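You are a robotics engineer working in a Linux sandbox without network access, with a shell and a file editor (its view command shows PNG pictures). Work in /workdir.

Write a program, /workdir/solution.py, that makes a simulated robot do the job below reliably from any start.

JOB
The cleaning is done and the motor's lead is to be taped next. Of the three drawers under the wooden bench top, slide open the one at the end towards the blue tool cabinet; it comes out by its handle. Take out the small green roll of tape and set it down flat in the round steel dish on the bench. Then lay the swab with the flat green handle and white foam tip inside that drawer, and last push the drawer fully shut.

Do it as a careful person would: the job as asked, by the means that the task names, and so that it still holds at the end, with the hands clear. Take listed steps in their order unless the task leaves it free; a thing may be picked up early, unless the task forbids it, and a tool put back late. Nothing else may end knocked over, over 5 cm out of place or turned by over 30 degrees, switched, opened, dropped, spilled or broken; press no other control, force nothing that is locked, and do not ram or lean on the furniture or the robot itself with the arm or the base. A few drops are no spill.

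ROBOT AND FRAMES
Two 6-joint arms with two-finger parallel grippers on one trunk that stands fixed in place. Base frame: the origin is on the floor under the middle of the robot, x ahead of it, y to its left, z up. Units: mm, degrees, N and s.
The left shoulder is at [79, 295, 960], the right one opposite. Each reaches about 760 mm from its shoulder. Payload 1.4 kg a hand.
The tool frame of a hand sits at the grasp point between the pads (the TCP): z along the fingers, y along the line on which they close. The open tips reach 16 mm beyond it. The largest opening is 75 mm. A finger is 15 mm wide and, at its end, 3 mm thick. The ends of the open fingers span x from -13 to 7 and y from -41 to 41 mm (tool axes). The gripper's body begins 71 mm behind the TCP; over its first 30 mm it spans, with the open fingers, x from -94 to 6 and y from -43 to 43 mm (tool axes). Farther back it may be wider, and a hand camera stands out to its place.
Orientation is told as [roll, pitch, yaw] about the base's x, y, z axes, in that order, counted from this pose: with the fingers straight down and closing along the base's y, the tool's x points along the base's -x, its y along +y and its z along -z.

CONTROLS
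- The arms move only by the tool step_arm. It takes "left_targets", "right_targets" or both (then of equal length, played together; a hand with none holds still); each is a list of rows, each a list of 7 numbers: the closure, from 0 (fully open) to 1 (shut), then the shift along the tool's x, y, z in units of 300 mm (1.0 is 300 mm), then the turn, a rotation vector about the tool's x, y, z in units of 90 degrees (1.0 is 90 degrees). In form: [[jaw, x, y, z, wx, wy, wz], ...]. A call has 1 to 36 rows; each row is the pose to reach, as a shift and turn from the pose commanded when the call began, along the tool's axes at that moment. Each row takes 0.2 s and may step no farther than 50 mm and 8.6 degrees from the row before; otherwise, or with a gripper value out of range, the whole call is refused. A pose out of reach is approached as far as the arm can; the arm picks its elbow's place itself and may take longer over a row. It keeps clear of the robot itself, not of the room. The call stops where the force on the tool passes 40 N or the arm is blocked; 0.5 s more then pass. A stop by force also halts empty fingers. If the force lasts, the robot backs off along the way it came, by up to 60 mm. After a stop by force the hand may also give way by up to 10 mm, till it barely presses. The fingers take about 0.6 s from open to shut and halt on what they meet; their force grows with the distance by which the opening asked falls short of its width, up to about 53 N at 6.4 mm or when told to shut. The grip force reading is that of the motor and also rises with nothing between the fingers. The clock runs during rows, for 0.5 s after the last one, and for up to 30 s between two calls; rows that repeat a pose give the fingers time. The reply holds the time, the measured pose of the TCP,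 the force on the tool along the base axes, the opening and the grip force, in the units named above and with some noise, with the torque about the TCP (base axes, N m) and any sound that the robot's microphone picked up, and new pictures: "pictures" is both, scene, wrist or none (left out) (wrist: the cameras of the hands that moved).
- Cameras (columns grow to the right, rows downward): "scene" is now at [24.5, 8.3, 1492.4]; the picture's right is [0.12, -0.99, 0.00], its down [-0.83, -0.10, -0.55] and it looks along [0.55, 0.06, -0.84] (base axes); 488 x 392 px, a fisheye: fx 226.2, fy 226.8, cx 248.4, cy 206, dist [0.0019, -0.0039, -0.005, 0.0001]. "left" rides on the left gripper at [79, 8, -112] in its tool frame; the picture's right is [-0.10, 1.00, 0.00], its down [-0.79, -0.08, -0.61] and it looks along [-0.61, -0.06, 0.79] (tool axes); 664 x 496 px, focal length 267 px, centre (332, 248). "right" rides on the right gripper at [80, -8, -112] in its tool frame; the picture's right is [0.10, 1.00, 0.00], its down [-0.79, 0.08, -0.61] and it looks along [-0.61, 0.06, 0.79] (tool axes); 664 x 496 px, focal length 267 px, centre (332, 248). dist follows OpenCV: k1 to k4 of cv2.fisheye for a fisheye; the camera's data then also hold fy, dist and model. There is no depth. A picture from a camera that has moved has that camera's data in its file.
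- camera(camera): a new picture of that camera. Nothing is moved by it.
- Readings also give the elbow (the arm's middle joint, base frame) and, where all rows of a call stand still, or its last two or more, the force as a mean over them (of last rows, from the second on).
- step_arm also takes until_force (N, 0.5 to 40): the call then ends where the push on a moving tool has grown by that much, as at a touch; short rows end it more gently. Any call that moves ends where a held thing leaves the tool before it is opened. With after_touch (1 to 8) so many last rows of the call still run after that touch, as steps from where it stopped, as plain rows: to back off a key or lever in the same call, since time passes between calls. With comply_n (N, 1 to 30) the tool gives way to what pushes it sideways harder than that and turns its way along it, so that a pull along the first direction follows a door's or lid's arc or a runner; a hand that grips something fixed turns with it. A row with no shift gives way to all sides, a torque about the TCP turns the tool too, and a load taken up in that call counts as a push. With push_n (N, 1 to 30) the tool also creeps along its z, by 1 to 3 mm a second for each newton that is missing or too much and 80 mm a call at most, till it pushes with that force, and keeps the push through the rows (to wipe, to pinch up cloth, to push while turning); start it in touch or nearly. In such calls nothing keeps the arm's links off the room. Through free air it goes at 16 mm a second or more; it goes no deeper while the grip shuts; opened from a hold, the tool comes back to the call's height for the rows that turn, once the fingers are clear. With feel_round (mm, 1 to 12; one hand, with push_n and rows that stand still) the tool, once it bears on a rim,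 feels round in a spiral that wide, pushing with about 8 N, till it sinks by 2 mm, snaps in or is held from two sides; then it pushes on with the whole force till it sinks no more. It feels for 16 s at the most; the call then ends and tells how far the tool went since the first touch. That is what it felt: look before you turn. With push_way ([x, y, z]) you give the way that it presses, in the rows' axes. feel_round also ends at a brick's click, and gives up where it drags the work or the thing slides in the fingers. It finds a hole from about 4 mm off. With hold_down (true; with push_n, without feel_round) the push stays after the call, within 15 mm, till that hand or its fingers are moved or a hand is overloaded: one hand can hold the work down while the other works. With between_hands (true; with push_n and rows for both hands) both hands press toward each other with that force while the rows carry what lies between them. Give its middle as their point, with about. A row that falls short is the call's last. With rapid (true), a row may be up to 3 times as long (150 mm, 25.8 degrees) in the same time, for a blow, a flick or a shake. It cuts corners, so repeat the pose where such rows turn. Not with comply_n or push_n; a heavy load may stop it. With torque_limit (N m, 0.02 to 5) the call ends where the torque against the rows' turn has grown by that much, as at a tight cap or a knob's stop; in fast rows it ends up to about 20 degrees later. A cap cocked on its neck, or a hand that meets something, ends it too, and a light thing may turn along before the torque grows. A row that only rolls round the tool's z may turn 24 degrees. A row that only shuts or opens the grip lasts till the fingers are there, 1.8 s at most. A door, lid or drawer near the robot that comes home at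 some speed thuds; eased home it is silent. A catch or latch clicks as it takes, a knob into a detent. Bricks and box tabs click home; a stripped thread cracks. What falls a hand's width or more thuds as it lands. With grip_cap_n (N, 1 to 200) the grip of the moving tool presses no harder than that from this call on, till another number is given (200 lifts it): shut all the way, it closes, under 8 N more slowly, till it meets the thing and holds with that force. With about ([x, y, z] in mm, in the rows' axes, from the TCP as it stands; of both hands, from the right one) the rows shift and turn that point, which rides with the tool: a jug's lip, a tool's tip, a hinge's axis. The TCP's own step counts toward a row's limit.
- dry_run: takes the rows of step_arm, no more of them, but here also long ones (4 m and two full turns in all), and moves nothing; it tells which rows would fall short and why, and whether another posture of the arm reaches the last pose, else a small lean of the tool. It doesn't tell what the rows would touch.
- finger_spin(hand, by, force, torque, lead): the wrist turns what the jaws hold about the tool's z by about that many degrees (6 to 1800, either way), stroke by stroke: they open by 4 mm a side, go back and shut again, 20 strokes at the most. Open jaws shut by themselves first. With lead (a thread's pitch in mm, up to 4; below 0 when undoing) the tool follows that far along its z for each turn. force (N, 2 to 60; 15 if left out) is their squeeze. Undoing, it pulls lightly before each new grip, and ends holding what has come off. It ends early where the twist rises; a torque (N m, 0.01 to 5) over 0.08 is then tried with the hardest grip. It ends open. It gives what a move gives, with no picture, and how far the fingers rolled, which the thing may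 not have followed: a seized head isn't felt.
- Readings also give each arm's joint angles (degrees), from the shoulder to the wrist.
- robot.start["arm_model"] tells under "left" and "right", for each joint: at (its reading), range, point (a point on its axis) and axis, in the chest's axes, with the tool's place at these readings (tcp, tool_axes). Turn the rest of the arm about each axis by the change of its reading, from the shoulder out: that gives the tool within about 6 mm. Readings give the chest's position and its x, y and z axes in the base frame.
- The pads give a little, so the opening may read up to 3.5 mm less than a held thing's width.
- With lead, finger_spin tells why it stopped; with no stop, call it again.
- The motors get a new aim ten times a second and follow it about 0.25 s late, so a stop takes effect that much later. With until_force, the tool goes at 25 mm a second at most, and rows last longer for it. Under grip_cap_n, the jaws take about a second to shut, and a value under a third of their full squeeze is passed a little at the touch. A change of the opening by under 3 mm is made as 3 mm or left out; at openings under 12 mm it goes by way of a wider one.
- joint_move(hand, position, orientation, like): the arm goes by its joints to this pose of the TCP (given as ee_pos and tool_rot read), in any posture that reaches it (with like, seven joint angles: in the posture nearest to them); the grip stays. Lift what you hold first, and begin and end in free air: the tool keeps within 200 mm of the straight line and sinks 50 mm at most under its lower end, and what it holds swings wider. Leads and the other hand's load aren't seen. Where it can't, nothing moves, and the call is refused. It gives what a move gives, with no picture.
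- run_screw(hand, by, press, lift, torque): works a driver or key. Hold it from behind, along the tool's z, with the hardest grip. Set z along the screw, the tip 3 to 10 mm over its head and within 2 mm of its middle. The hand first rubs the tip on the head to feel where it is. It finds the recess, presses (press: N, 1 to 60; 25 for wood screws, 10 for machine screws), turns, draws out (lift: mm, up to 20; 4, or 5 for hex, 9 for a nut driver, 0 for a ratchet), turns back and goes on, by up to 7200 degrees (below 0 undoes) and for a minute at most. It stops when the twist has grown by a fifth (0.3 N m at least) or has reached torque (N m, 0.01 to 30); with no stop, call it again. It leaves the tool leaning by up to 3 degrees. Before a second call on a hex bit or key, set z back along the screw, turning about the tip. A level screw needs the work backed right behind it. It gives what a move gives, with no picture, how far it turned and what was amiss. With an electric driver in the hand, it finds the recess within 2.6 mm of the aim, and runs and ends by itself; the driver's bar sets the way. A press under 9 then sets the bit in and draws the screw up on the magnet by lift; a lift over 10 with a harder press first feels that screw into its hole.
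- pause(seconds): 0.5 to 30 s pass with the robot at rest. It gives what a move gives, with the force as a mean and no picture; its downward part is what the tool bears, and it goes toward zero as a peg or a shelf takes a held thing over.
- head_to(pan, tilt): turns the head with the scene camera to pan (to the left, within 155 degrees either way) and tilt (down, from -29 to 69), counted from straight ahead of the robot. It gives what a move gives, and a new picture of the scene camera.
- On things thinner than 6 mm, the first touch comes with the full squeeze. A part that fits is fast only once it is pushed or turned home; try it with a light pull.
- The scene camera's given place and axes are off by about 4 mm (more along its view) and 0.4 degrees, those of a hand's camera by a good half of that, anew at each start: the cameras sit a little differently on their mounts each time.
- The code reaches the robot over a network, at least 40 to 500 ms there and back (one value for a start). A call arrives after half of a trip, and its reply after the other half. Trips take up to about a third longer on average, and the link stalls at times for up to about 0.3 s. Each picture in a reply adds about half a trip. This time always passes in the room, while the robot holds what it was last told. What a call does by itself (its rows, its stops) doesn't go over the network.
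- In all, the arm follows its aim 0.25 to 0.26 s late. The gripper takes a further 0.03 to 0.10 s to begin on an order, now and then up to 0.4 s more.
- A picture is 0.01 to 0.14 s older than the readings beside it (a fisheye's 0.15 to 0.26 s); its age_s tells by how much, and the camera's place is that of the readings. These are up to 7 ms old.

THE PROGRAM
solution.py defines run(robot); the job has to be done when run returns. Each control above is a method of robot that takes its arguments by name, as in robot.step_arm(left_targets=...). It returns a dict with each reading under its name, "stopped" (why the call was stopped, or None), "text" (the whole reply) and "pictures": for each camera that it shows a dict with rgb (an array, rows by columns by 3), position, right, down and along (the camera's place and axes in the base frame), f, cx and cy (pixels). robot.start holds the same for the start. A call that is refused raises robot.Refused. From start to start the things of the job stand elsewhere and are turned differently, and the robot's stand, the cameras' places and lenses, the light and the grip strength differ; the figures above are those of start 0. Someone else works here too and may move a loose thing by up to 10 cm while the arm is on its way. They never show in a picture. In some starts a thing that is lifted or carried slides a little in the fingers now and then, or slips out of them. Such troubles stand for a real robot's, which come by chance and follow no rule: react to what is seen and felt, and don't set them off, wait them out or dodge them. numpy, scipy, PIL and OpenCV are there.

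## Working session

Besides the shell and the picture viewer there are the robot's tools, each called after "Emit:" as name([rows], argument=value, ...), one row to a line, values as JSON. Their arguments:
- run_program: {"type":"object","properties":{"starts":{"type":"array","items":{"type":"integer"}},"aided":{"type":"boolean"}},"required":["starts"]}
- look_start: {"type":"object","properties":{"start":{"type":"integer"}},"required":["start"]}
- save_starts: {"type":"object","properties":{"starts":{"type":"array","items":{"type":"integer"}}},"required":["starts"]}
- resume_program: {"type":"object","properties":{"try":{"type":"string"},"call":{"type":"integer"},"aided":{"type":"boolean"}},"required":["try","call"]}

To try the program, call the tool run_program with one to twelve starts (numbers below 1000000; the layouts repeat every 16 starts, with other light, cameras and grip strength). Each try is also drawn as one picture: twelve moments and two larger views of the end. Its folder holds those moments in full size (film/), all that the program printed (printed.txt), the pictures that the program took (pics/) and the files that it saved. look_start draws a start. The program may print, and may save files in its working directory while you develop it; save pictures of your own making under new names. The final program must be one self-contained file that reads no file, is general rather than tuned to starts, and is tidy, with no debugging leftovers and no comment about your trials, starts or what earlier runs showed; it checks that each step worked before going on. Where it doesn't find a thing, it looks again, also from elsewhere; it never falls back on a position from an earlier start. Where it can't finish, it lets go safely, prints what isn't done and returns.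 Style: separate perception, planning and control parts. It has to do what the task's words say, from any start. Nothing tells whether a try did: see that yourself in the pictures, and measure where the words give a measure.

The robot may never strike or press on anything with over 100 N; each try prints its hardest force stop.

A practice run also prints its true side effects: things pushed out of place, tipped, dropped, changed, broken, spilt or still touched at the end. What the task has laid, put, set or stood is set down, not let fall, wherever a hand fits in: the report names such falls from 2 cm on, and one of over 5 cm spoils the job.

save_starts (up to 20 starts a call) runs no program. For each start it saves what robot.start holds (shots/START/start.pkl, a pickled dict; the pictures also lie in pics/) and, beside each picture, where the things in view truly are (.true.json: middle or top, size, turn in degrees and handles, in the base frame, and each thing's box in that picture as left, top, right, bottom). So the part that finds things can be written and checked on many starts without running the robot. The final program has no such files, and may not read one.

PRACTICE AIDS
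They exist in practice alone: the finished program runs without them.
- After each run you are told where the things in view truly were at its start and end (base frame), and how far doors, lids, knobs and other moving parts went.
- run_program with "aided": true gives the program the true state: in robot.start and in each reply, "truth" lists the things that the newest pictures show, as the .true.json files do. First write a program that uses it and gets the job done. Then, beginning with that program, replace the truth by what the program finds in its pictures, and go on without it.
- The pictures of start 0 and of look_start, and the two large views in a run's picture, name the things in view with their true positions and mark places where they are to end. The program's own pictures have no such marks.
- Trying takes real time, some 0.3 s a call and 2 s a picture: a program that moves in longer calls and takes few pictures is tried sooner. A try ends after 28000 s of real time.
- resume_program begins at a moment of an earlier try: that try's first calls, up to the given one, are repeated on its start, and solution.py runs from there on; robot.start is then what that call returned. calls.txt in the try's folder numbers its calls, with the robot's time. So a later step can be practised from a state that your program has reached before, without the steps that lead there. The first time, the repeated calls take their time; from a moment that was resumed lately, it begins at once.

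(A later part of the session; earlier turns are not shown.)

```bash
cd /workdir && cat src/60_job.py
```

```text
# ======================================================================================
# The job
# ======================================================================================

AJAR, SHUT_GAP = 40.0, 2.5


@dataclass(frozen=True)
class Grip:
    """A thing in a hand: its pose in the tool frame, and where and how it was taken."""
    thing: Thing
    hold: Pose
    station: Station
    shift: np.ndarray
    skew: np.ndarray

    @property
    def balls(self):
        return np.c_[self.hold.place(self.thing.balls[:, :3]), self.thing.balls[:, 3]]


class Job:
    def __init__(self, robot):
        self.robot = robot
        self.arms = {side: Arm(robot, side) for side in SIDES}
        self.cast = np.zeros(3)
        self.head_shift = np.zeros(3)   # by which what the head sees is corrected
        self.bench = None
        self.opened = 0.0
        self.clutter = ()           # that of the bench top comes first, then that of the drawer
        self.decoys = []            # places of what looked like the tape while the drawer was shut
        self.dish = None
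        self.mishaps = ()
        self.grip = None
        self.tried = []             # places at which a thing was sought in vain
        self.lost_at = []           # where the hand was when a thing slipped out of it
        self.lies_badly = False     # a close look showed the tape in the dish, but not flat
        self.home_push = 15.0       # grows with each try to shut the drawer
        self.shut_sight = None      # the stroke of the hand that saw the drawer shut, and what it saw

    # ---------------------------------------------------------------- moving about

    @property
    def world(self):
        return World({side: arm.posture for side, arm in self.arms.items()}, self.bench, self.opened,
                     self.clutter, self.dish, self.mishaps)

    def go(self, arm, posture):
        load = self.grip.balls if self.grip and arm.is_loaded else None
        opening = max(arm.opening, arm.opening_asked)
        for margin in (32.0, 16.0):
            path = Router(self.world, arm.side, opening, load, margin).route(arm.posture, posture)
            if path is not None:
                return arm.travel(path)
        raise Setback(f"the {arm.side} arm has no clear way")

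    def park(self, azimuth=130.0):
        for arm in self.arms.values():
            arm.back_out()
        for side, arm in self.arms.items():
            if np.abs(arm.posture - parked(side, azimuth)).max() > 6.0:
                self.go(arm, parked(side, azimuth))
            arm.settle_command()

    def insist(self, step, tries):
        """Repeats a step until it tells that its aim is met."""
        reason = "the step does not come to an end"
        for _ in range(tries):
            try:
                if step():
                    return
            except (Setback, self.robot.Refused) as setback:
                reason = str(setback)
        raise Setback(reason)

    def withdraw(self):
        """Sets down what a hand still holds and draws the arms in, as far as that can be done."""
        with suppress(Setback, self.robot.Refused):
            if self.holder():
                self.put_back(self.holder())
        with suppress(Setback, self.robot.Refused):
            if self.holder():
                self.lower_and_release(self.holder(), self.holder().pose.shifted(-150.0 * UP), 150.0)
        with suppress(Setback, self.robot.Refused):
            self.park()

    # ---------------------------------------------------------------- looking

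    def head_picture(self, pan, tilt):
        return self.robot.head_to(pan=float(pan), tilt=float(tilt))["pictures"]["scene"]

    def head_view(self, picture):
        return scene_view(picture, self.cast, self.world.postures, self.head_shift)

    def hand_view(self, arm):
        return hand_view(arm.picture(), arm.pose, arm.opening)

    def survey(self):
        """Finds the bench, and at which of its ends the blue cabinet stands."""
        views = []
        for azimuth, pans in ((130.0, (0, 75, -75)), (60.0, (150, -150)), (95.0, (-40, 40, 115, -115))):
            self.park(azimuth)
            pictures = [self.head_picture(pan, 45) for pan in pans]
            self.cast = self.cast if views else colour_cast(pictures)
            views += [self.head_view(picture) for picture in pictures]
            bench = find_bench(views)
            cabinet = bench and find_cabinet(views, bench)
            if cabinet is not None:
                self.bench = sharpen_bench(views, bench_towards(bench, cabinet))
                self.clutter = (bench_clutter(views, self.bench),)
                self.decoys = [pose.position for pose in find_likenesses(TAPE, views, self.bench, strictness=0.6)]
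                dbg("DECOYS", self.decoys)
                return True
        raise Setback("the bench or the blue cabinet is not to be seen")

    def vantage_views(self):
        """Views of the work place: from the head, with the arms here and there, then from the hands."""
        pan = heading_of(self.bench.to_base([-50.0 * self.bench.end, 60.0, 0.0]))
        for azimuth, aside in ((130.0, 0.0), (130.0, 35.0), (130.0, -35.0), (90.0, 0.0)):
            self.park(azimuth)
            yield self.head_view(self.head_picture(pan + aside, 55))
        places = self.bench.to_base([[0.0, 130.0 - self.opened, DRAWER_FLOOR], [0.0, 200.0, BENCH_TOP],
                                     [-250.0 * self.bench.end, 200.0, BENCH_TOP]])
        for place in [*self.lost_at, *places]:
            self.park()
            lookout = plan_lookout(self.world, place)
            if lookout:
                arm = self.arms[lookout[0]]
                self.go(arm, lookout[1])
                yield self.hand_view(arm).hide_horizon()

    def locate(self, thing):
        """Finds a thing and the dish anew, with all that lies around them."""
        def tries_at(pose):
            return sum(radial_distance(pose.position, place) < 30.0 for place in self.tried)

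        views, found, dish = [], [], None
        for view in self.vantage_views():
            views.append(view)
            if len(views) == 1:
                self.opened = find_opening(view, self.bench, self.opened) or self.opened
                dbg("OPENED", self.opened)
            dish = dish or find_dish([view], self.bench)
            self.dish = dish.position if dish else self.dish
            found += find_thing(thing, view, self.bench, self.opened, self.decoys if thing is TAPE else [self.dish])
            if min(map(tries_at, found), default=2) < 2 and (dish or thing is not TAPE):
                break
        if not found or self.dish is None:
            raise Setback(f"the {'dish' if found else thing.name} is not to be seen")
        pose = min(found, key=tries_at)
        patches = (bench_clutter(views, self.bench).without([self.dish], DISH_RADIUS + 36.0),
                   *drawer_clutter(views, self.bench, self.opened))
        self.clutter = tuple(patch.without(pose.place(thing.balls[:, :3]), 26.0) for patch in patches)
        return pose

    def is_in_place(self, thing, pose):
        if thing is TAPE:
            return radial_distance(pose.position, self.dish) < TAPE_RADIUS and not self.lies_badly
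        return pose.position[2] < DRAWER_RIM

    # ---------------------------------------------------------------- the drawer

    def sight_handle(self, stroke):
        """Brings a hand before the handle; tells by how much that lies off for this hand."""
        arm = self.arms[stroke.side]
        look = stroke.pose(self.bench, self.opened).backed(look_distance(self.opened))
        self.park()
        arm.opening_asked = FULL_OPENING
        self.go(arm, posture_for(arm.side, look))
        arm.reach(look, within=4.0, height_within=8.0)
        handle = Pose(self.bench.handle(self.opened), self.bench.axes)
        seen = sight(self.hand_view(arm), arm.pose, front_outline, Sighting(handle), spin=1.0)
        if seen is None:
            raise Setback("the drawer's handle is not where it should be")
        dbg("HANDLE", (seen.pose.position - handle.position) @ self.bench.axes, rotation_vector(seen.skew))
        return seen.pose.position - handle.position

    def grip_handle(self, stroke):
        arm, shift = self.arms[stroke.side], self.sight_handle(stroke)
        self.shut_sight = self.shut_sight or (stroke, shift)
        aim = stroke.pose(self.bench, self.opened).shifted(shift)
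        arm.opening_asked = HANDLE_OPENING
        arm.reach(aim.backed(HANDLE_BACK_OFF), within=2.5)
        arm.way_out = [aim.backed(HANDLE_BACK_OFF)]
        arm.reach(aim.backed(20.0), within=4.0)
        for force in (16.0, 20.0, 24.0):
            if (aim.position - arm.pose.position) @ aim.axes[:, 2] > 1.0:
                arm.press(arm.lead(aim.backed(-3.0)), force)
        arm.set_opening(0.0)
        return arm

    def slide_drawer(self, stroke):
        """Takes the drawer by its handle to the stroke's goal and lets go of it.

        An arm that would be stretched at home leaves the last of the way to another grip."""
        self.mishaps += (stroke.shut,)
        arm, inward = self.grip_handle(stroke), self.bench.inward
        home = arm.pose.shifted(self.opened * inward)
        try:
            brisk = np.clip(stroke.goal, min(self.opened, AJAR), max(self.opened, *TRAVELS))
            self.drag(arm, home.shifted(-brisk * inward))
            if stroke.goal == FULL_TRAVEL:
                arm.press(arm.command.shifted(-36.0 * inward), 18.0, 1.4)
            elif not stroke.goal and (self.opened < 2 * AJAR or room_at(arm.side, home) > 8.0):
                self.ease_home(arm, home)
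        finally:
            self.opened = max((home.position - arm.pose.position) @ inward, 0.0)
            arm.ease_off()
            arm.set_opening(HANDLE_OPENING)
            arm.way_out = [arm.pose.backed(HANDLE_BACK_OFF).shifted(4.0 * UP)]

    def drag(self, arm, goal):
        for _ in range(5):
            if not arm.grips(2 * HANDLE_RADIUS):
                raise Setback("the fingers do not hold the drawer's handle")
            left = (goal.position - arm.pose.position) @ self.bench.inward
            if abs(left) < 8.0:
                return
            arm.slide(arm.lead(goal.shifted((np.clip(left, -110, 110) - left) * self.bench.inward)), 15.0)
        if abs(left) > 50.0:
            raise Setback("the drawer sticks")

    def ease_home(self, arm, home):
        """Presses on slowly, and harder each time, until the drawer is about home and stands still."""
        inward = self.bench.inward
        for more in (0.0, 3.0, 6.0, 9.0, 12.0, 15.0):
            before = arm.pose
            arm.press(arm.command.shifted(50.0 * inward), min(self.home_push + more, 32.0), 1.4)
            gained, left = np.diff([before.position, arm.pose.position, home.position], axis=0) @ inward
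            if more and gained < 1.0 and left < 10.0:
                break
        self.home_push = min(self.home_push + 5.0, 26.0)

    def open_drawer(self):
        """Pulls the drawer out. Head and hand differ about its place; the truth lies between them."""
        self.move_drawer(plan_stroke(self.world, TRAVELS))
        stroke, shift = self.shut_sight
        self.head_shift = shift * [0.6, 0.6, 0.0]
        self.bench = replace(self.bench, origin=self.bench.origin + self.head_shift)
        self.shut_sight = stroke, shift - self.head_shift
        return True

    def move_drawer(self, stroke):
        dbg("STROKE", stroke.side, stroke.goal)
        self.clutter = self.clutter[:1]
        self.slide_drawer(stroke)
        self.mishaps = self.mishaps[:-1]

    def shut_drawer(self):
        """Pushes the drawer in; tells whether it is shut, as seen from where it was first seen shut."""
        self.park()
        self.clutter = self.clutter[:1]
        self.slide_drawer(plan_stroke(self.world, [0.0, self.opened / 2]))
        if self.opened > 25.0:
            raise Setback("the drawer is still ajar")
        self.opened = 0.0
        stroke, shift = self.shut_sight
        self.opened = max((shift - self.sight_handle(stroke)) @ self.bench.inward, 0.0)
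        dbg("SHUT", self.opened)
        if self.opened > SHUT_GAP:
            raise Setback("the drawer is still ajar")
        return True

    # ---------------------------------------------------------------- the loose things

    def holder(self):
        """The arm that holds a thing, or None."""
        arm = self.grip and self.arms[self.grip.station.side]
        return arm if arm and arm.is_loaded else None

    def check_hold(self):
        if not self.holder():
            raise Setback(f"the {self.grip.thing.name} slipped out of the fingers")

    def bring(self, thing):
        """Moves a thing one leg towards its place; tells whether it is seen to lie there."""
        if not self.holder():
            if self.grip:
                self.lost_at = [np.append(self.arms[self.grip.station.side].pose.position[:2], BENCH_TOP)]
            self.grip = None
            pose = self.locate(thing)
            dbg("LOCATED", thing.name, pose.position, heading_of(pose.axes[:, 0]), self.dish)
            if self.is_in_place(thing, pose):
                return True
            self.park()
            station = Itinerary(self.world, thing).taking(pose)
            stroke = plan_access(self.world, thing, pose, station)
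            if stroke:
                self.move_drawer(stroke)
                return False
            self.tried.append(pose.position)
            if station is None:
                raise Setback(f"no arm can take the {thing.name} to its place")
            self.take(thing, pose, station)
        arm = self.holder()
        arm.back_out()
        held = thing if thing.is_round else replace(thing, gripped_at=self.grip.hold.position)
        station = Itinerary(self.world, held).setting(arm.side, self.grip.station.tilt)
        if station is None:
            self.mishaps += (self.grip.station.tool,)
            self.put_back(arm)
            raise Setback(f"the {arm.side} arm cannot bring the {thing.name} to its place")
        dbg("PUT", station)
        if station.is_goal and thing is TAPE:
            return self.set_in_dish(arm, station)
        self.set_down(arm, station)
        return False

    def sight_thing(self, arm, thing, expected, doubt):
        view = self.hand_view(arm)
        for lean in (0.0, 14.0):
            seen = sight(view, arm.pose, thing.outline, expected, doubt, thing.spin, lean)
            if seen and seen.pose.position[2] > expected.pose.position[2] - 22.0:
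                dbg("SEEN", thing.name, seen.pose.position, heading_of(seen.pose.axes[:, 0]), rotation_vector(seen.skew))
                return seen
        raise Setback(f"the {thing.name} is not where it was")

    def take(self, thing, pose, station):
        """Sights a thing from above, comes down on it and grips it."""
        dbg("TAKE", station)
        arm = self.arms[station.side]
        arm.opening_asked = thing.opening
        self.go(arm, first_look(self.world, station, thing, pose))
        self.mishaps += (station.tool,)
        seen = self.sight_thing(arm, thing, Sighting(pose), 1.0)
        aim, self.tried = taking_pose(station, pose, seen), []
        arm.reach(aim.shifted(station.hover), within=8.0, height_within=20.0)
        arm.way_out = [aim.shifted(station.hover)]
        for _ in range(4):
            arm.reach(aim.shifted(station.peek), within=2.0, height_within=6.0)
            seen = self.sight_thing(arm, thing, seen, 0.6)
            aim = taking_pose(station, pose, seen)
            if radial_distance(aim.position + station.peek, arm.pose.position) < 5.0:
                break
        above = aim.shifted(thing.headroom * UP)
        arm.reach(above, within=5.0, height_within=10.0)
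        arm.way_out = [aim.shifted(station.hover), above]
        short = arm.creep(aim, -UP, beyond=10.0)
        spot = (station.place - pose.position) @ pose.axes
        offset = seen.as_seen_from(arm.pose).relative_to(arm.pose).place(spot)
        dbg("OFFSET", short, offset)
        if abs(offset[1]) > (thing.opening - thing.width) / 2 + 3.0 or (short or 0.0) > thing.rest + 3.0:
            raise Setback(f"the fingers came down beside the {thing.name}")
        if arm.is_pressing(-UP):
            arm.ease_off()
        arm.set_opening(0.0)
        if not arm.grips(thing.width, thing.widest):
            arm.set_opening(thing.opening)
            raise Setback(f"the fingers missed the {thing.name}")
        lying = straightened(pose, station)
        hold = lying.relative_to(Pose(station.place - station.tool.axes @ (offset * [1, 0, 1]), station.tool.axes))
        self.grip = Grip(thing, hold, replace(station, place=lying.position),
                         seen.pose.position - pose.position, seen.skew)
        self.mishaps, self.lost_at, self.lies_badly = self.mishaps[:-1], [], False

    def carry(self, arm, pose):
        self.check_hold()
        self.go(arm, posture_for(arm.side, within_reach(arm.side, pose, 25.0)))
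        self.check_hold()
        arm.way_out = [arm.pose]

    def put_back(self, arm):
        arm.back_out()
        self.set_down(arm, self.grip.station)

    def set_down(self, arm, station):
        """Sets the held thing down; near where it was taken, the hand is read as much amiss as there."""
        grip = self.grip
        near = np.linalg.norm(station.place - grip.station.place) < 200.0
        shift, skew = (grip.shift, grip.skew) if near else (np.zeros(3), np.eye(3))
        aim = setting_pose(station, grip.thing, grip.hold, shift, skew, 15.0)
        self.carry(arm, aim.shifted(station.hover))
        self.mishaps += (station.tool,)
        arm.reach(within_reach(arm.side, aim.shifted(STRAIGHT_RISE * UP), 10.0), within=4.0, height_within=8.0)
        arm.way_out.append(arm.pose)
        self.lower_and_release(arm, aim, 30.0)
        self.mishaps = self.mishaps[:-1]

    def lower_and_release(self, arm, aim, doubt):
        """Lowers the held thing until it is borne, which has to be about at the aim, and lets go."""
        self.check_hold()
        short = arm.creep(aim, -UP, beyond=doubt + 10.0)
        dbg("LOWERED", short)
        if short is None or short > doubt:
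            raise Setback(f"the {self.grip.thing.name} did not come to rest at its place")
        arm.ease_off()
        arm.set_opening(max(self.grip.thing.width, arm.opening) + RELEASE_GAP + 4.0)
        self.grip = None
        arm.back_out()

    def sight_dish(self, arm, expected):
        """The dish, or None; the same picture tells how the tape now sits in the hand."""
        picture, tool = arm.picture(), arm.pose
        hold = sight_held(hand_view(picture, tool, arm.opening), tool, tape_outline, self.grip.hold)
        self.grip = replace(self.grip, hold=hold or self.grip.hold)
        load = self.grip.hold.place(TAPE_SOLID)
        seen = search_dish(hand_view(picture, tool, arm.opening, load), tool, expected)
        dbg("DISH", hold and (hold.position, rotation_vector(tool.axes @ hold.axes)), seen and (seen.pose.position, rotation_vector(seen.skew)))
        return seen

    def follow_dish(self, arm, seen):
        """Takes up where the dish has been moved to."""
        dish = seen and seen.pose
        for parks in (False, True):
            if parks and not dish:
                self.park()
            dish = dish or find_dish([self.head_view(self.head_picture(heading_of(self.dish), 50))], self.bench)
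        if dish is None:
            raise Setback("the dish is not where it was")
        self.dish = np.append(dish.position[:2], BENCH_TOP)

    def set_in_dish(self, arm, station):
        """Sets the tape down in the dish, unless that has moved; tells whether it is seen to lie there."""
        seen = Sighting(Pose(self.dish, np.eye(3)))
        slack = 12.0 - radial_distance(station.place, self.dish)

        def aim():
            return setting_pose(station, TAPE, self.grip.hold, seen.pose.position - self.dish, seen.skew, slack)

        self.carry(arm, aim().shifted(station.hover))
        self.mishaps += (station.tool,)
        for look in range(5):
            seen = self.sight_dish(arm, seen)
            if seen is None or radial_distance(seen.pose.position, self.dish) > 40.0:
                arm.back_out()
                self.follow_dish(arm, seen)
                return False
            above = above_dish(station, aim())
            if look and radial_distance(above.position, arm.pose.position) < 6.0:
                break
            arm.reach(above, within=2.5, height_within=6.0)
        arm.way_out = [within_reach(arm.side, aim().shifted(station.hover), 25.0), arm.pose]
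        self.lower_and_release(arm, aim(), 14.0)
        verdict = tape_in_dish(self.hand_view(arm), arm.pose, seen)
        self.lies_badly = verdict is False
        return bool(verdict)


def run(robot):
    job = Job(robot)
    steps = [("find the drawer", job.survey, 2),
             ("open the drawer", job.open_drawer, 4),
             ("set the tape in the dish", lambda: job.bring(TAPE), 12),
             ("lay the swab in the drawer", lambda: job.bring(SWAB), 12),
             ("shut the drawer", job.shut_drawer, 8)]
    try:
        while steps:
            job.insist(*steps[0][1:])
            steps.pop(0)
        outcome = "Done: the tape is in the dish, and the swab is in the shut drawer."
    except Setback as setback:
        outcome = f"Gave up because {setback}. Not done: {'; '.join(step[0] for step in steps)}."
    job.withdraw()
    print(outcome)
```

```bash
cd /workdir && cat src/50_control.py && cat dev/spy.py dev/harness.py
```

```text
# ======================================================================================
# Control
# ======================================================================================
# The joints are soft and stick: each comes to rest short of its command, by an amount
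# that depends on which way it was turning. Commands therefore lead the aim.

LEAD_FORWARD = np.array([0.3, 0.55, 0.45, 0.4, 0.25, 0.3])
LEAD_BACKWARD = np.array([0.3, 0.9, 1.0, 0.4, 0.25, 0.3])
LEAD_AGAINST_SAG = np.array([0.0, -0.9, -1.0, 0.0, 0.0, 0.0])
GRIP_FORCE = 30.0
MOST_ROWS = 36


class Arm:
    """One arm: turns poses into rows and keeps track of what it was told and where it is."""

    def __init__(self, robot, side):
        self.robot, self.side = robot, side
        self.reply = robot.start
        self.command = self.pose
        self.command_is_known = False
        self.opening_asked = FULL_OPENING
        self.way_out = []       # poses through which it leaves the tight place it is in

    def reading(self, name):
        return self.reply[f"{self.side}_{name}"]

    @property
    def pose(self):
        angles = Rotation.from_euler("xyz", self.reading("tool_rot"), degrees=True)
        return Pose(np.array(self.reading("ee_pos")), angles.as_matrix() @ FINGERS_DOWN)

    @property
    def posture(self):
        return posture_for(self.side, self.pose)

    @property
    def opening(self):
        return self.reading("opening")

    @property
    def is_loaded(self):
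        return self.opening_asked == 0 and self.opening > 4.0

    def grips(self, width, widest=None):
        return self.is_loaded and width - 6.0 < self.opening < (widest or width) + 4.0

    def is_pressing(self, way):
        return bool(np.dot(self.reading("wrist_force"), way) < -9.0)

    def rows(self, poses):
        closure = float(np.clip(1 - self.opening_asked / FULL_OPENING, 0, 1))
        back = self.command.axes.T
        return [[closure, *map(float, back @ (pose.position - self.command.position) / 300.0),
                 *map(float, rotation_vector(back @ pose.axes) / 90.0)] for pose in poses]

    def send(self, poses, **options):
        """One call through these poses; tells whether it was stopped on the way."""
        self.reply = self.robot.step_arm(**{f"{self.side}_targets": self.rows(poses)},
                                         pictures="none", **options)
        if "out of reach" in self.reply["text"]:
            self.command_is_known = False
            if self.pose.gap(poses[-1])[0] > 25.0:
                self.command = self.pose
                raise Setback(f"the {self.side} arm does not reach")
        if "left the tool" in (self.reply["stopped"] or ""):
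            self.opening_asked = max(self.opening, 20.0)
        self.command = self.pose if self.reply["stopped"] else poses[-1]
        return bool(self.reply["stopped"])

    def follow(self, poses):
        """Goes through poses, a row each, in as few calls as may be."""
        while poses:
            count = min(MOST_ROWS, len(poses))
            while count > 1 and max(self.command.gap(pose)[1] for pose in poses[:count]) > 150:
                count -= 1
            if self.send(poses[:count]):
                nearly_there = self.pose.gap(poses[count - 1])[0] < 20.0
                if not (nearly_there and "blocked" in self.reply["stopped"]):
                    raise Setback(f"the {self.side} arm was stopped on its way")
            poses = poses[count:]

    def line_to(self, goal, step):
        distance, angle = self.command.gap(goal)
        count = int(max(distance / step, angle / 6.0)) + 1
        return [Pose(*pair) for pair in zip(*self.command.towards(goal, np.arange(1, count + 1) / count))]

    def slide(self, goal, step=20.0):
        self.follow(self.line_to(goal, step))

    def press(self, goal, force, step=3.0):
        """Goes slowly towards a goal, as far as it reaches, until it meets with that much more force."""
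        def is_reached(pose):
            posture = posture_for(self.side, pose)
            return np.abs(posture - bounded(posture)).max() < 1.0

        poses = list(takewhile(is_reached, self.line_to(goal, step)))[:MOST_ROWS]
        if poses:
            self.send(poses, until_force=force)

    def travel(self, path, step=36.0):
        """Follows a path of postures, rather above than below it, starting and ending gently."""
        path = np.vstack([posture_for(self.side, self.command), bounded(path[1:] + LEAD_AGAINST_SAG)])
        _, positions, axes = arm_frames(self.side, path)
        shifts = np.linalg.norm(np.diff(positions, axis=0), axis=1) / step
        turns = np.linalg.norm(rotation_vector(np.swapaxes(axes[:-1], 1, 2) @ axes[1:]), axis=1)
        swings = np.abs(np.diff(path, axis=0)).max(1)
        progress = np.append(0, np.cumsum(np.max([shifts, turns / 7.5, swings / 9.0], 0) + 1e-9))
        paces = np.ones(int(progress[-1]) + 3)
        paces[[0, -1]] = 0.4
        marks = np.cumsum(paces) / paces.sum() * progress[-1]
        rows = np.stack([np.interp(marks, progress, joint) for joint in path.T], 1)
        _, positions, axes = arm_frames(self.side, rows)
        self.follow([Pose(*pair) for pair in zip(positions, axes)])

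    def settle_command(self):
        """In free air, tells the arm a pose outright, so that its command is known again."""
        if not self.command_is_known:
            pose, self.command_is_known = self.pose, True
            with suppress(self.robot.Refused):
                self.reply = self.robot.joint_move(
                    hand=self.side, position=self.reading("ee_pos"),
                    orientation=self.reading("tool_rot"), like=self.reading("joint angles"))
                self.command = pose

    def lead(self, goal):
        """The command that brings each joint to where it is at the goal."""
        aim, now = posture_for(self.side, goal), self.posture
        commanded = posture_for(self.side, self.command)
        sense = np.sign(aim - now)
        least = np.where(sense > 0, LEAD_FORWARD, LEAD_BACKWARD)
        push = sense * np.clip(sense * (commanded - now), least, 2.5 * least)
        return pose_at(self.side, bounded(np.where(np.abs(aim - now) > 0.08, aim + push, commanded)))

    def reach(self, goal, within=1.5, height_within=4.0, step=15.0):
        """Goes straight to a pose nearby and corrects until the arm reads it."""
        for _ in range(4):
            miss = goal.position - self.pose.position
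            if np.hypot(*miss[:2]) < within and abs(miss[2]) < height_within and self.pose.gap(goal)[1] < 2.5:
                return
            self.slide(self.lead(goal), step)

    def creep(self, goal, way, beyond, step=7.0):
        """Goes along a way to a goal, and a little beyond, until the hand is held up.

        Returns how far before the goal that was, or None if it met nothing."""
        def short():
            return (goal.position - self.pose.position) @ way

        stalls = 0
        while stalls < 2:
            before = short()
            if before < -beyond:
                return None
            advance = max(step, before - 12.0) + 0.6 * step * stalls
            if self.send(self.line_to(self.lead(goal.shifted((advance - before) * way)), 10.0)):
                break
            stalls = stalls + 1 + self.is_pressing(way) if before - short() < 0.25 * step else 0
        return short()

    def ease_off(self):
        """Takes the press off what the hand bears on."""
        self.slide(self.pose)

    def picture(self):
        """A picture from the hand, once the soft joints have come to rest."""
        self.reply = self.robot.pause(seconds=1.2)
        return self.robot.camera(camera=self.side)["pictures"][self.side]

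    def set_opening(self, opening):
        self.opening_asked = opening
        self.send([self.command] * 3, grip_cap_n=GRIP_FORCE)

    def back_out(self):
        while self.way_out:
            self.slide(self.lead(self.way_out.pop()), 15.0)

import pickle as _pickle, time as _time
_dbg=open('dbg.txt','w')
def dbg(*a):
    print(*[f'{x.side} t{x.tilt} h{heading_of(x.tool.axes[:,1])-90:.0f} {x.tool.position} hov{x.hover} peek{x.peek[2]:.0f} goal={x.is_goal} q={posture_for(x.side,x.tool)}' if type(x).__name__=='Station' else round(float(x),2) if isinstance(x,(float,np.floating)) else x for x in a],file=_dbg,flush=True)
class Spy:
    """dev only: logs calls and keeps pictures"""
    def __init__(s, robot, hide=False):
        s._r=robot; s.start=robot.start; s.Refused=robot.Refused; s.log=[('start',{},robot.start)]; s.n=0; s.tag=''; s.truth={}
        s._t(robot.start)
    def _t(s,r):
        for t in r.get('truth',[]) or []: s.truth[t['name']]=t
    def __getattr__(s,name):
        f=getattr(s._r,name)
        def call(**kw):
            r=f(**kw); s.n+=1; s._t(r)
            if name=='step_arm':
                sd='left' if 'left_targets' in kw else 'right'
                ex={k:v for k,v in kw.items() if not k.endswith('targets') and v!='none'}
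                note=[l for l in r['text'].split('\n') if ':' not in l or len(l.split(':')[0])>24 and 'joints allow' not in l or l.startswith(('sound','heard'))]
                dbg(f"#{s.n} t={r['time_s']} {sd[0]} n={len(kw[sd+'_targets'])} p={r[sd+'_ee_pos']} F={r[sd+'_wrist_force']} o={r[sd+'_opening']} g={r[sd+'_finger_force']}",ex or '',r['stopped'] or '',note or '')
            elif name=='pause': dbg(f"#{s.n} pause t={r['time_s']}",r['left_ee_pos'],r['left_wrist_force'],r['right_ee_pos'],r['right_wrist_force'])
            else: dbg(f"#{s.n} {name} {({k:v for k,v in kw.items() if not k.endswith('targets')})}", r['text'][:200] if name=='dry_run' else '')
            for t in r.get('truth',[]) or []:
                if t['name'] in('insulating tape','foam swab','steel parts dish'): dbg('     T',t['name'],t['centre'],t.get('yaw'),t.get('tilt'))
                if t['name']=='right bench drawer': dbg('     T drawer',t['now'])
            s.log.append((s.tag or name,dict(kw,n=s.n),r))
            return r
        return call
    def save(s):
        _pickle.dump(s.log,open('log.pkl','wb'))

_run=run
def run(robot):
    import traceback
    np.set_printoptions(precision=1,suppress=True,linewidth=220)
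    spy=Spy(robot)
    oi=Setback.__init__
    def init(s,*a): dbg('SETBACK',*a);print(f'setback #{spy.n}:',*a);oi(s,*a)
    Setback.__init__=init
    spy.joints=[];osend=Arm.send
    def send(a,poses,**kw):
        q0,c0=a.posture,posture_for(a.side,a.command);r=osend(a,poses,**kw)
        spy.joints.append((spy.n,a.side,q0,c0,a.posture,posture_for(a.side,a.command),r,a.opening_asked,len(poses)));return r
    Arm.send=send
    try: _run(spy)
    except Exception: dbg(traceback.format_exc());print(traceback.format_exc()[-600:])
    finally: spy.save();_pickle.dump(spy.joints,open('joints.pkl','wb'));dbg('CPU',_time.process_time())
```

```bash
cd /workdir && sed -n 1,420p src/30_plan.py
```

```text
# ======================================================================================
# Planning: clearances and paths
# ======================================================================================

TUCKED_RADIUS = 440.0


def tucked(azimuth):
    """A posture with the hand high and near its shoulder."""
    return np.array([azimuth, 8.0, 92.0, 76.0, 0.0, 0.0])


def parked(side, azimuth=130.0):
    return tucked(azimuth if side == "left" else -azimuth)


def box_distance(points, low, high):
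    low, high = np.asarray(low, float), np.asarray(high, float)
    excess = np.abs(points - (low + high) / 2) - (high - low) / 2
    return np.linalg.norm(np.maximum(excess, 0), axis=-1) + np.minimum(excess.max(-1), 0)


def column_distance(sideways, above):
    """Distance to an upright body, from the distances to its side and to its top."""
    return (np.hypot(np.maximum(sideways, 0), np.maximum(above, 0))
            + np.minimum(np.maximum(sideways, above), 0))


def radial_distance(points, centre):
    return np.hypot(points[..., 0] - centre[0], points[..., 1] - centre[1])


@dataclass(frozen=True)
class World:
    """What an arm has to keep clear of."""
    postures: dict
    bench: Bench = None
    opened: float = 0.0
    clutter: tuple = ()
    dish: np.ndarray = None
    mishaps: tuple = ()     # tool poses at which something went wrong

    def with_drawer_at(self, opened):
        shift = (self.opened - opened) * self.bench.inward
        return replace(self, opened=opened, clutter=(
            self.clutter[0], *(replace(patch, shift=shift) for patch in self.clutter[1:])))

    def mishap_costs(self, positions, axes):
        costs = np.zeros(positions.shape[:-1])
        for pose in self.mishaps:
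            alike = np.einsum("...ij,ij->...", axes, pose.axes) > 1 + 2 * np.cos(np.radians(20.0))
            costs += 20.0 * (alike & (np.linalg.norm(positions - pose.position, axis=-1) < 40.0))
        return costs

    def furniture_distance(self, points, working=False):
        """Distance to the bench and its drawers. What works may touch the handle and the surfaces."""
        sink = 39.0 if working else 0.0
        local = self.bench.to_bench(points)
        left, right = self.bench.span
        front = DRAWER_FRONT - self.opened
        back = BENCH_EDGE + BENCH_DEPTH
        boxes = [([left, BENCH_EDGE, BENCH_UNDERSIDE], [right, back, BENCH_TOP - sink]),
                 ([left + 20, DRAWER_FRONT, 0], [right - 20, back, BENCH_UNDERSIDE]),
                 ([left, BENCH_CLEAR_DEPTH, 0], [right, back, 1300])]
        bars = [(-self.bench.end * DRAWER_PITCH * k, 0.0) for k in (1, 2)]
        bars += [] if working else [(0.0, -self.opened)]
        boxes += [([u - HANDLE_HALF - 6, v - 6, HANDLE_Z - 6],
                   [u + HANDLE_HALF + 6, v + DRAWER_FRONT, HANDLE_Z + 6]) for u, v in bars]
        if self.opened > 0:
            outer, inner, low = DRAWER_HALF, DRAWER_INNER_HALF, DRAWER_BOTTOM
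            boxes += [([-outer, front, low], [outer, front + DRAWER_PANEL, DRAWER_RIM]),
                      ([-outer, front, low], [-inner, DRAWER_FRONT, DRAWER_RIM]),
                      ([inner, front, low], [outer, DRAWER_FRONT, DRAWER_RIM]),
                      ([-outer, front, low], [outer, DRAWER_FRONT, DRAWER_FLOOR - sink])]
        return np.min([box_distance(local, *box) for box in boxes], 0)

    def things_distance(self, points):
        distance = np.full(points.shape[:-1], np.inf)
        for patch in self.clutter:
            distance = np.minimum(distance, patch.distance(points))
        if self.dish is not None:
            rise = np.clip((points[..., 2] - BENCH_TOP) / DISH_HEIGHT, 0, 1)
            wall = DISH_FLOOR_RADIUS + rise * (DISH_RADIUS - DISH_FLOOR_RADIUS)
            distance = np.minimum(distance, column_distance(
                np.abs(radial_distance(points, self.dish) - wall) - 1,
                points[..., 2] - BENCH_TOP - DISH_HEIGHT))
        return distance

    def robot_distance(self, side, points):
        """Distance to the trunk and to the other arm."""
        other = SIDES[side == "left"]
        distances = [box_distance(points, *PLATE),
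                     radial_distance(points, MAST_AT) - MAST_RADIUS,
                     column_distance(radial_distance(points, (0, 0)) - STAND_RADIUS,
                                     points[..., 2] - PLATE[0][2])]
        distances += [column_distance(radial_distance(points, base) - 50.0,
                                      np.abs(points[..., 2] - 930.0) - 70.0)
                      for base in SHOULDER.values()]
        centres, radii = body_balls(other, self.postures[other])
        large = radii > 4.0
        centres, radii = centres[large], np.maximum(radii[large], 20.0)
        squares = ((points**2).sum(-1)[..., None] - 2 * points @ centres.T + (centres**2).sum(-1))
        distances.append((np.sqrt(np.maximum(squares, 0)) - radii - 10.0).min(-1))
        return np.min(distances, 0)

    def unseen_distance(self, side, points):
        """Distance to the rest of the room: away from the bench, an arm stays drawn in."""
        left, right = self.bench.span
        in_work_place = -box_distance(self.bench.to_bench(points), [left - 200, -650, 0],
                                      [right + 200, BENCH_DEPTH, 2500])
        return np.maximum(in_work_place, TUCKED_RADIUS - radial_distance(points, SHOULDER[side]))

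    def clearances(self, side, postures, opening=FULL_OPENING, load=None, working=False):
        """Least distances of the arm, of the fingers and of a held thing to anything else."""
        joints, positions, axes = arm_frames(side, postures)
        links, link_radii = arm_balls(joints)
        hand, hand_radii = place_balls(hand_balls(side), positions, axes)
        body = np.concatenate([links[:, 3:], hand], 1)
        body_radii = np.concatenate([link_radii[3:], hand_radii])
        far, far_radii = body[:, 10:], body_radii[10:]
        to_upper_arm = (np.linalg.norm(far[:, :, None] - links[:, None, :6], axis=-1)
                        - far_radii[:, None] - link_radii[:6]).min((1, 2))

        def least(points, radii, may_touch):
            distance = np.minimum(self.robot_distance(side, points), self.things_distance(points))
            if self.bench is not None:
                distance = np.min([distance, self.furniture_distance(points, may_touch),
                                   self.unseen_distance(side, points)], 0)
            return (distance - radii).min(1)

        arm = np.minimum(least(body, body_radii, False), to_upper_arm)
        fingers = least(*place_balls(finger_balls(opening), positions, axes), working)
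        held = np.full(len(arm), np.inf)
        if load is not None:
            held = least(*place_balls(load, positions, axes), working)
        return arm, fingers, held


@dataclass(frozen=True)
class Router:
    """Finds clear ways for one arm."""
    world: World
    side: str
    opening: float = FULL_OPENING
    load: np.ndarray = None
    margin: float = 32.0

    def clearance(self, postures):
        return np.min(self.world.clearances(self.side, postures, self.opening, self.load), 0)

    @staticmethod
    def between(start, end):
        count = int(np.abs(end - start).max() / 2.0) + 2
        return np.linspace(start, end, count)

    def is_clear(self, path, ends):
        """Whether a path keeps the margin; next to its ends it may be as tight as they are."""
        needed = np.full(len(path), self.margin)
        for posture, room in ends:
            away = np.abs(path - posture).max(1)
            needed = np.minimum(needed, room - 3.0 + 0.5 * away)
        return bool(np.all(self.clearance(path) >= needed))

    def straight(self, poses):
        """Postures along straight lines through poses, or None where one is out of reach."""
        parts = []
        for start, end in zip(poses, poses[1:]):
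            distance, angle = start.gap(end)
            count = int(max(distance / 10.0, angle / 2.0)) + 2
            postures, room = solve_postures(self.side, *start.towards(end, np.linspace(0, 1, count)))
            tightest = room[1:-1].min(initial=np.inf)
            if tightest < min(6.0, *room[[0, -1]]) - 0.5 or np.abs(np.diff(postures, axis=0)).max() > 20:
                return None
            parts.append(postures)
        return np.vstack(parts)

    def direct(self, start, goal, ends):
        """A clear path that is straight for the tool or for the joints, perhaps higher up, or None."""
        first, last = pose_at(self.side, start), pose_at(self.side, goal)
        level = max(first.position[2], last.position[2])
        for lift in (None, 0.0, 50.0, 120.0):
            raised = [] if lift is None else [
                pose.shifted(UP * (level + lift - pose.position[2])) for pose in (first, last)]
            if all(room_at(self.side, pose) > 6.0 for pose in raised):
                path = self.straight([first, *raised, last])
                if path is not None and self.is_clear(path, ends):
                    return path
            corners = bounded([start, *(bounded(posture_for(self.side, pose), 32.0) for pose in raised), goal])
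            path = np.vstack([self.between(a, b) for a, b in zip(corners, corners[1:])])
            if self.is_clear(path, ends):
                return path
        return None

    def route(self, start, goal):
        """A clear path of postures: direct, by way of a tucked posture, or on a detour."""
        ends = [(posture, self.clearance(posture)[0]) for posture in (start, goal)]
        for stops in ([], [tucked(goal[0])], [tucked(start[0])]):
            corners = [start, *stops, goal]
            legs = [self.direct(a, b, ends) for a, b in zip(corners, corners[1:])]
            if all(leg is not None for leg in legs):
                return np.vstack(legs)
        return self.detour(start, goal, ends)

    def detour(self, start, goal, ends):
        """Grows a tree from each end until they meet, then cuts the corners."""
        random = np.random.default_rng(0)
        low = np.maximum(np.minimum(start, goal) - 50, POSTURE_MIN + 4)
        high = np.minimum(np.maximum(start, goal) + 50, POSTURE_MAX - 4)
        low[2] = max(low[2], 25.0)
        trees = [[[start]], [[goal]]]

        def nearest(tree, posture):
            return min(tree, key=lambda branch: np.linalg.norm(branch[-1] - posture))

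        def joins(a, b):
            return self.is_clear(self.between(a, b), ends)

        for count in range(900):
            grown, other = trees[count % 2], trees[1 - count % 2]
            aim = random.uniform(low, high)
            branch = nearest(grown, aim)
            step = branch[-1] + unit(aim - branch[-1]) * random.uniform(8.0, 45.0)
            step = np.clip(step, low, high)
            if not joins(branch[-1], step):
                continue
            grown.append(branch + [step])
            opposite = nearest(other, step)
            if joins(step, opposite[-1]):
                corners = branch + [step] + opposite[::-1]
                return self.shortened(corners[::-1] if count % 2 else corners, joins, random)
        return None

    def shortened(self, corners, joins, random):
        path = np.vstack([self.between(a, b) for a, b in zip(corners, corners[1:])])
        for _ in range(60):
            i, j = np.sort(random.integers(0, len(path), 2))
            if j - i > 2 and joins(path[i], path[j]):
                path = np.vstack([path[:i], self.between(path[i], path[j]), path[j + 1:]])
        return path


# ======================================================================================
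# Planning: the drawer
# ======================================================================================

HANDLE_OPENING, HANDLE_DEPTH, HANDLE_BACK_OFF, HANDLE_LOOK = 44.0, 4.0, 40.0, 70.0
TRAVELS, FULL_TRAVEL = (310.0, 290.0, 270.0, 250.0, 230.0), 328.0


def look_distance(opened):
    """How far from the handle a hand looks at it; an open drawer leaves less room."""
    return np.interp(opened, (0.0, 200.0), (HANDLE_LOOK, HANDLE_BACK_OFF))


@dataclass(frozen=True)
class Stroke:
    """A grip on the handle, told for the shut drawer, and how far out it is to leave the drawer."""
    side: str
    shut: Pose
    goal: float

    def pose(self, bench, opened):
        return self.shut.shifted(-opened * bench.inward)


def stroke_scores(world, side, positions, axes, goal):
    """The least room and clearance of grips on the handle, as they come, slide and leave."""
    stops = [(opened, 0.0) for opened in np.linspace(world.opened, goal, 5)]
    stops += [(opened, look_distance(opened)) for opened in (world.opened, goal)]
    score = np.full(len(axes), np.inf)
    for opened, back in stops:
        moved = positions - opened * world.bench.inward - back * axes[:, :, 2]
        postures, room = solve_postures(side, moved, axes)
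        live = (room > 5.0) & (score > 0)
        score[~live] = -1.0
        if live.any():
            arm, fingers, _ = replace(world, opened=opened).clearances(
                side, postures[live], HANDLE_OPENING, working=True)
            score[live] = np.min([score[live], room[live], arm - 14.0, 5.0 * fingers], 0)
    return score


def clears_stand(bench, opened):
    front = np.linspace(-1, 1, 9)[:, None] * [DRAWER_HALF, 0, 0] + [0, DRAWER_FRONT - opened, 0]
    return radial_distance(bench.to_base(front), (0, 0)).min() > STAND_RADIUS + 40


def plan_stroke(world, goals):
    """A grip on the handle that goes with the drawer to one of the goals, the farther the better."""
    bench = world.bench
    tilt, roll, swing = np.array(list(product(range(35, 80, 5), (-90, 90), range(-50, 51, 10))), float).T
    axes = tool_axes(bench.heading, tilt) @ turn("z", roll) @ turn("y", swing)
    positions = bench.handle(0.0) + HANDLE_DEPTH * axes[:, :, 2]
    along_bar = axes @ CAMERA_AXIS @ bench.axes[:, 0]
    flaws = (0.1 * np.abs(swing) + 0.3 * np.abs(tilt - 60) + 20.0 * along_bar**2
             + world.mishap_costs(positions, axes))
    best = (-np.inf, None)
    for side, goal in product(SIDES, (goal for goal in goals if clears_stand(bench, goal))):
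        score = stroke_scores(world, side, positions, axes, goal)
        beyond = positions + (18.0 - min(world.opened, goal)) * bench.inward - 12.0 * UP
        spare = solve_postures(side, beyond, axes)[1]
        merit = (np.minimum(score, 20.0) + (1.5 if goal else 3.0) * np.minimum(spare, 5.0)
                 + 0.25 * abs(goal - world.opened) - flaws)
        merit = np.where(score > 0, merit, -np.inf)
        index = merit.argmax()
        if merit[index] > best[0]:
            best = merit[index], Stroke(side, Pose(positions[index], axes[index]), goal)
    if best[1] is None:
        raise Setback("no arm can slide the drawer")
    return best[1]


# ======================================================================================
# Planning: taking things and setting them down
# ======================================================================================
# The tool comes straight down on a place, with its fingers closing on a level line. A
# thing keeps its angle to the tool, so it is set down at about the tilt it was taken at.

TILTS = np.arange(-30.0, 66.0, 5.0)
HEADINGS = np.arange(0.0, 360.0, 15.0)
STRAIGHT_RISE, HOVERS = 35.0, (70.0, 90.0, 110.0, 130.0)
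REACH_BANDS = (0.0, 400.0, 480.0, 540.0, 590.0, 630.0, 680.0)
RELEASE_GAP = 7.0      # by which the fingers part to let go
REST_COST, AWKWARD_COST = 12.0, 60.0


def tightness(room, ample):
    """A cost that sets in below an ample room and grows ever faster towards none."""
    return 18.0 * np.maximum(1 - room / ample, 0)**2


def share_in_sight(world, marks, positions, axes, least, most):
    """How much of the marks a hand's camera sees past the drawer's walls, between angles to the fingers."""
    camera = (positions + axes @ CAMERA_AT)[:, None]
    sight_lines = marks - camera
    local = sight_lines @ axes
    angle = np.degrees(np.arctan2(-local[..., 0], local[..., 2]))
    at_rim = np.clip((DRAWER_RIM - camera[..., 2]) / np.minimum(sight_lines[..., 2], -1.0), 0, 1)
    u, v, z = np.moveaxis(world.bench.to_bench(camera + at_rim[..., None] * sight_lines), -1, 0)
    past_walls = ((np.abs(u) < DRAWER_INNER_HALF - 4.0) & (v < BENCH_EDGE)
                  & (v > DRAWER_FRONT + DRAWER_PANEL + 4.0 - world.opened))
    return ((angle > least) & (angle < most) & (past_walls | (z > BENCH_TOP))).mean(1)


@dataclass(frozen=True)
class Station:
    """Where an arm takes a thing or sets it down, and the shifts to its first and last look before."""
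    side: str
    tool: Pose
    tilt: float
    place: np.ndarray
    hover: np.ndarray
    peek: np.ndarray
    is_goal: bool
    cost: float         # of all that is still to come for the thing


class Stations:
    """The cost of working at each of some places and headings, by arm, place and tilt."""

    def __init__(self, world, thing, places, headings, costs=0.0, margin=None, landmark=None, banks=0.0):
        """With a margin, which is wanted round the thing, they are its goal; else it is taken there."""
        self.world, self.thing, self.margin = world, thing, margin
        self.is_goal = margin is not None
        self.marks = landmark if self.is_goal else thing.marks
        self.opening = thing.width + RELEASE_GAP if self.is_goal else thing.opening
        self.places = np.broadcast_to(places, (len(headings), 3))
        self.headings = headings
        self.axes = tool_axes(headings[:, None], TILTS, np.reshape(banks, (-1, 1)))
        self.positions = self.places[:, None] - self.axes @ thing.gripped_at
        surface = self.places[:, 2:] - thing.rest
        self.positions[..., 2] += np.maximum(surface + 1.0 - self.lowest(finger_balls(self.opening)), 0)
        shortfall = np.maximum(surface + 2.0 - self.lowest(hand_balls("left")), 0)
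        self.positions[..., 2] += shortfall
        self.cost, self.hover = map(np.array, zip(*(self.rate(side) for side in SIDES)))
        self.cost += np.reshape(costs, (-1, 1)) + 0.06 * shortfall**2
        self.cost += world.mishap_costs(self.positions, self.axes)
        self.cost[:, (TILTS < thing.least_tilt) | (shortfall > (30.0 if self.is_goal else 2.0))] = np.inf

    def lowest(self, balls):
        return (self.axes[..., 2, :] @ balls[:, :3].T - balls[:, 3]).min(-1) + self.positions[..., 2]

    def rise(self, indices, height):
        """Shifts from tool poses to above them; on the bench top the hand also draws back."""
        on_top = self.places[indices // len(TILTS), 2:] > BENCH_TOP
        ahead = self.axes.reshape(-1, 3, 3)[indices, :, 2] * [1, 1, 0]
        return height * UP - 0.7 * max(height - STRAIGHT_RISE, 0) * on_top * ahead

    def rate(self, side):
        positions, axes = self.positions.reshape(-1, 3), self.axes.reshape(-1, 3, 3)
        postures, room = solve_postures(side, positions, axes)
        cost = (tightness(room, 24.0) + 0.06 * np.abs(np.tile(TILTS, len(self.places)))
                + 0.015 * np.abs(postures[:, 4:]).sum(1))
        hover = np.zeros(len(cost))
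        live = np.flatnonzero(room > 3.0)
        for height in (0.0, STRAIGHT_RISE, *HOVERS):
            if not len(live):
                break
            rise = self.rise(live, height)
            postures, room = solve_postures(side, positions[live] + rise, axes[live])
            working = height <= STRAIGHT_RISE
            arm, fingers, _ = self.world.clearances(side, postures, self.opening, working=working)
            held = self.held_clearance(live, rise, working)
            clear = (room > 1.0) & (arm > 1.0) & (fingers > -3.0) & (held > -3.0)
            if working:
                cost[live] += (tightness(arm, 26.0) + tightness(fingers + 3.0, 26.0 if self.marks is None else 13.0)
                               + 0.5 * np.maximum((self.margin or 0.0) - held, 0))
            if height == STRAIGHT_RISE and not self.is_goal:
                cost[live] += 25.0 * np.maximum(0.9 - self.share_seen(live, rise), 0)
            ready = clear & (not working) & (np.min([arm, fingers, held], 0) > 22.0)
            ready[ready] = self.share_seen(live[ready], rise[ready]) >= (0.5 if self.is_goal else 0.8)
            hover[live[ready]] = height
            live = live[clear & ~ready]
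        shape = self.positions.shape[:2]
        return np.where(hover > 0, cost + 0.02 * hover, np.inf).reshape(shape), hover.reshape(shape)

    def spread(self, points, indices):
        """Points of the thing at the places of these tool poses."""
        place = indices // len(TILTS)
```

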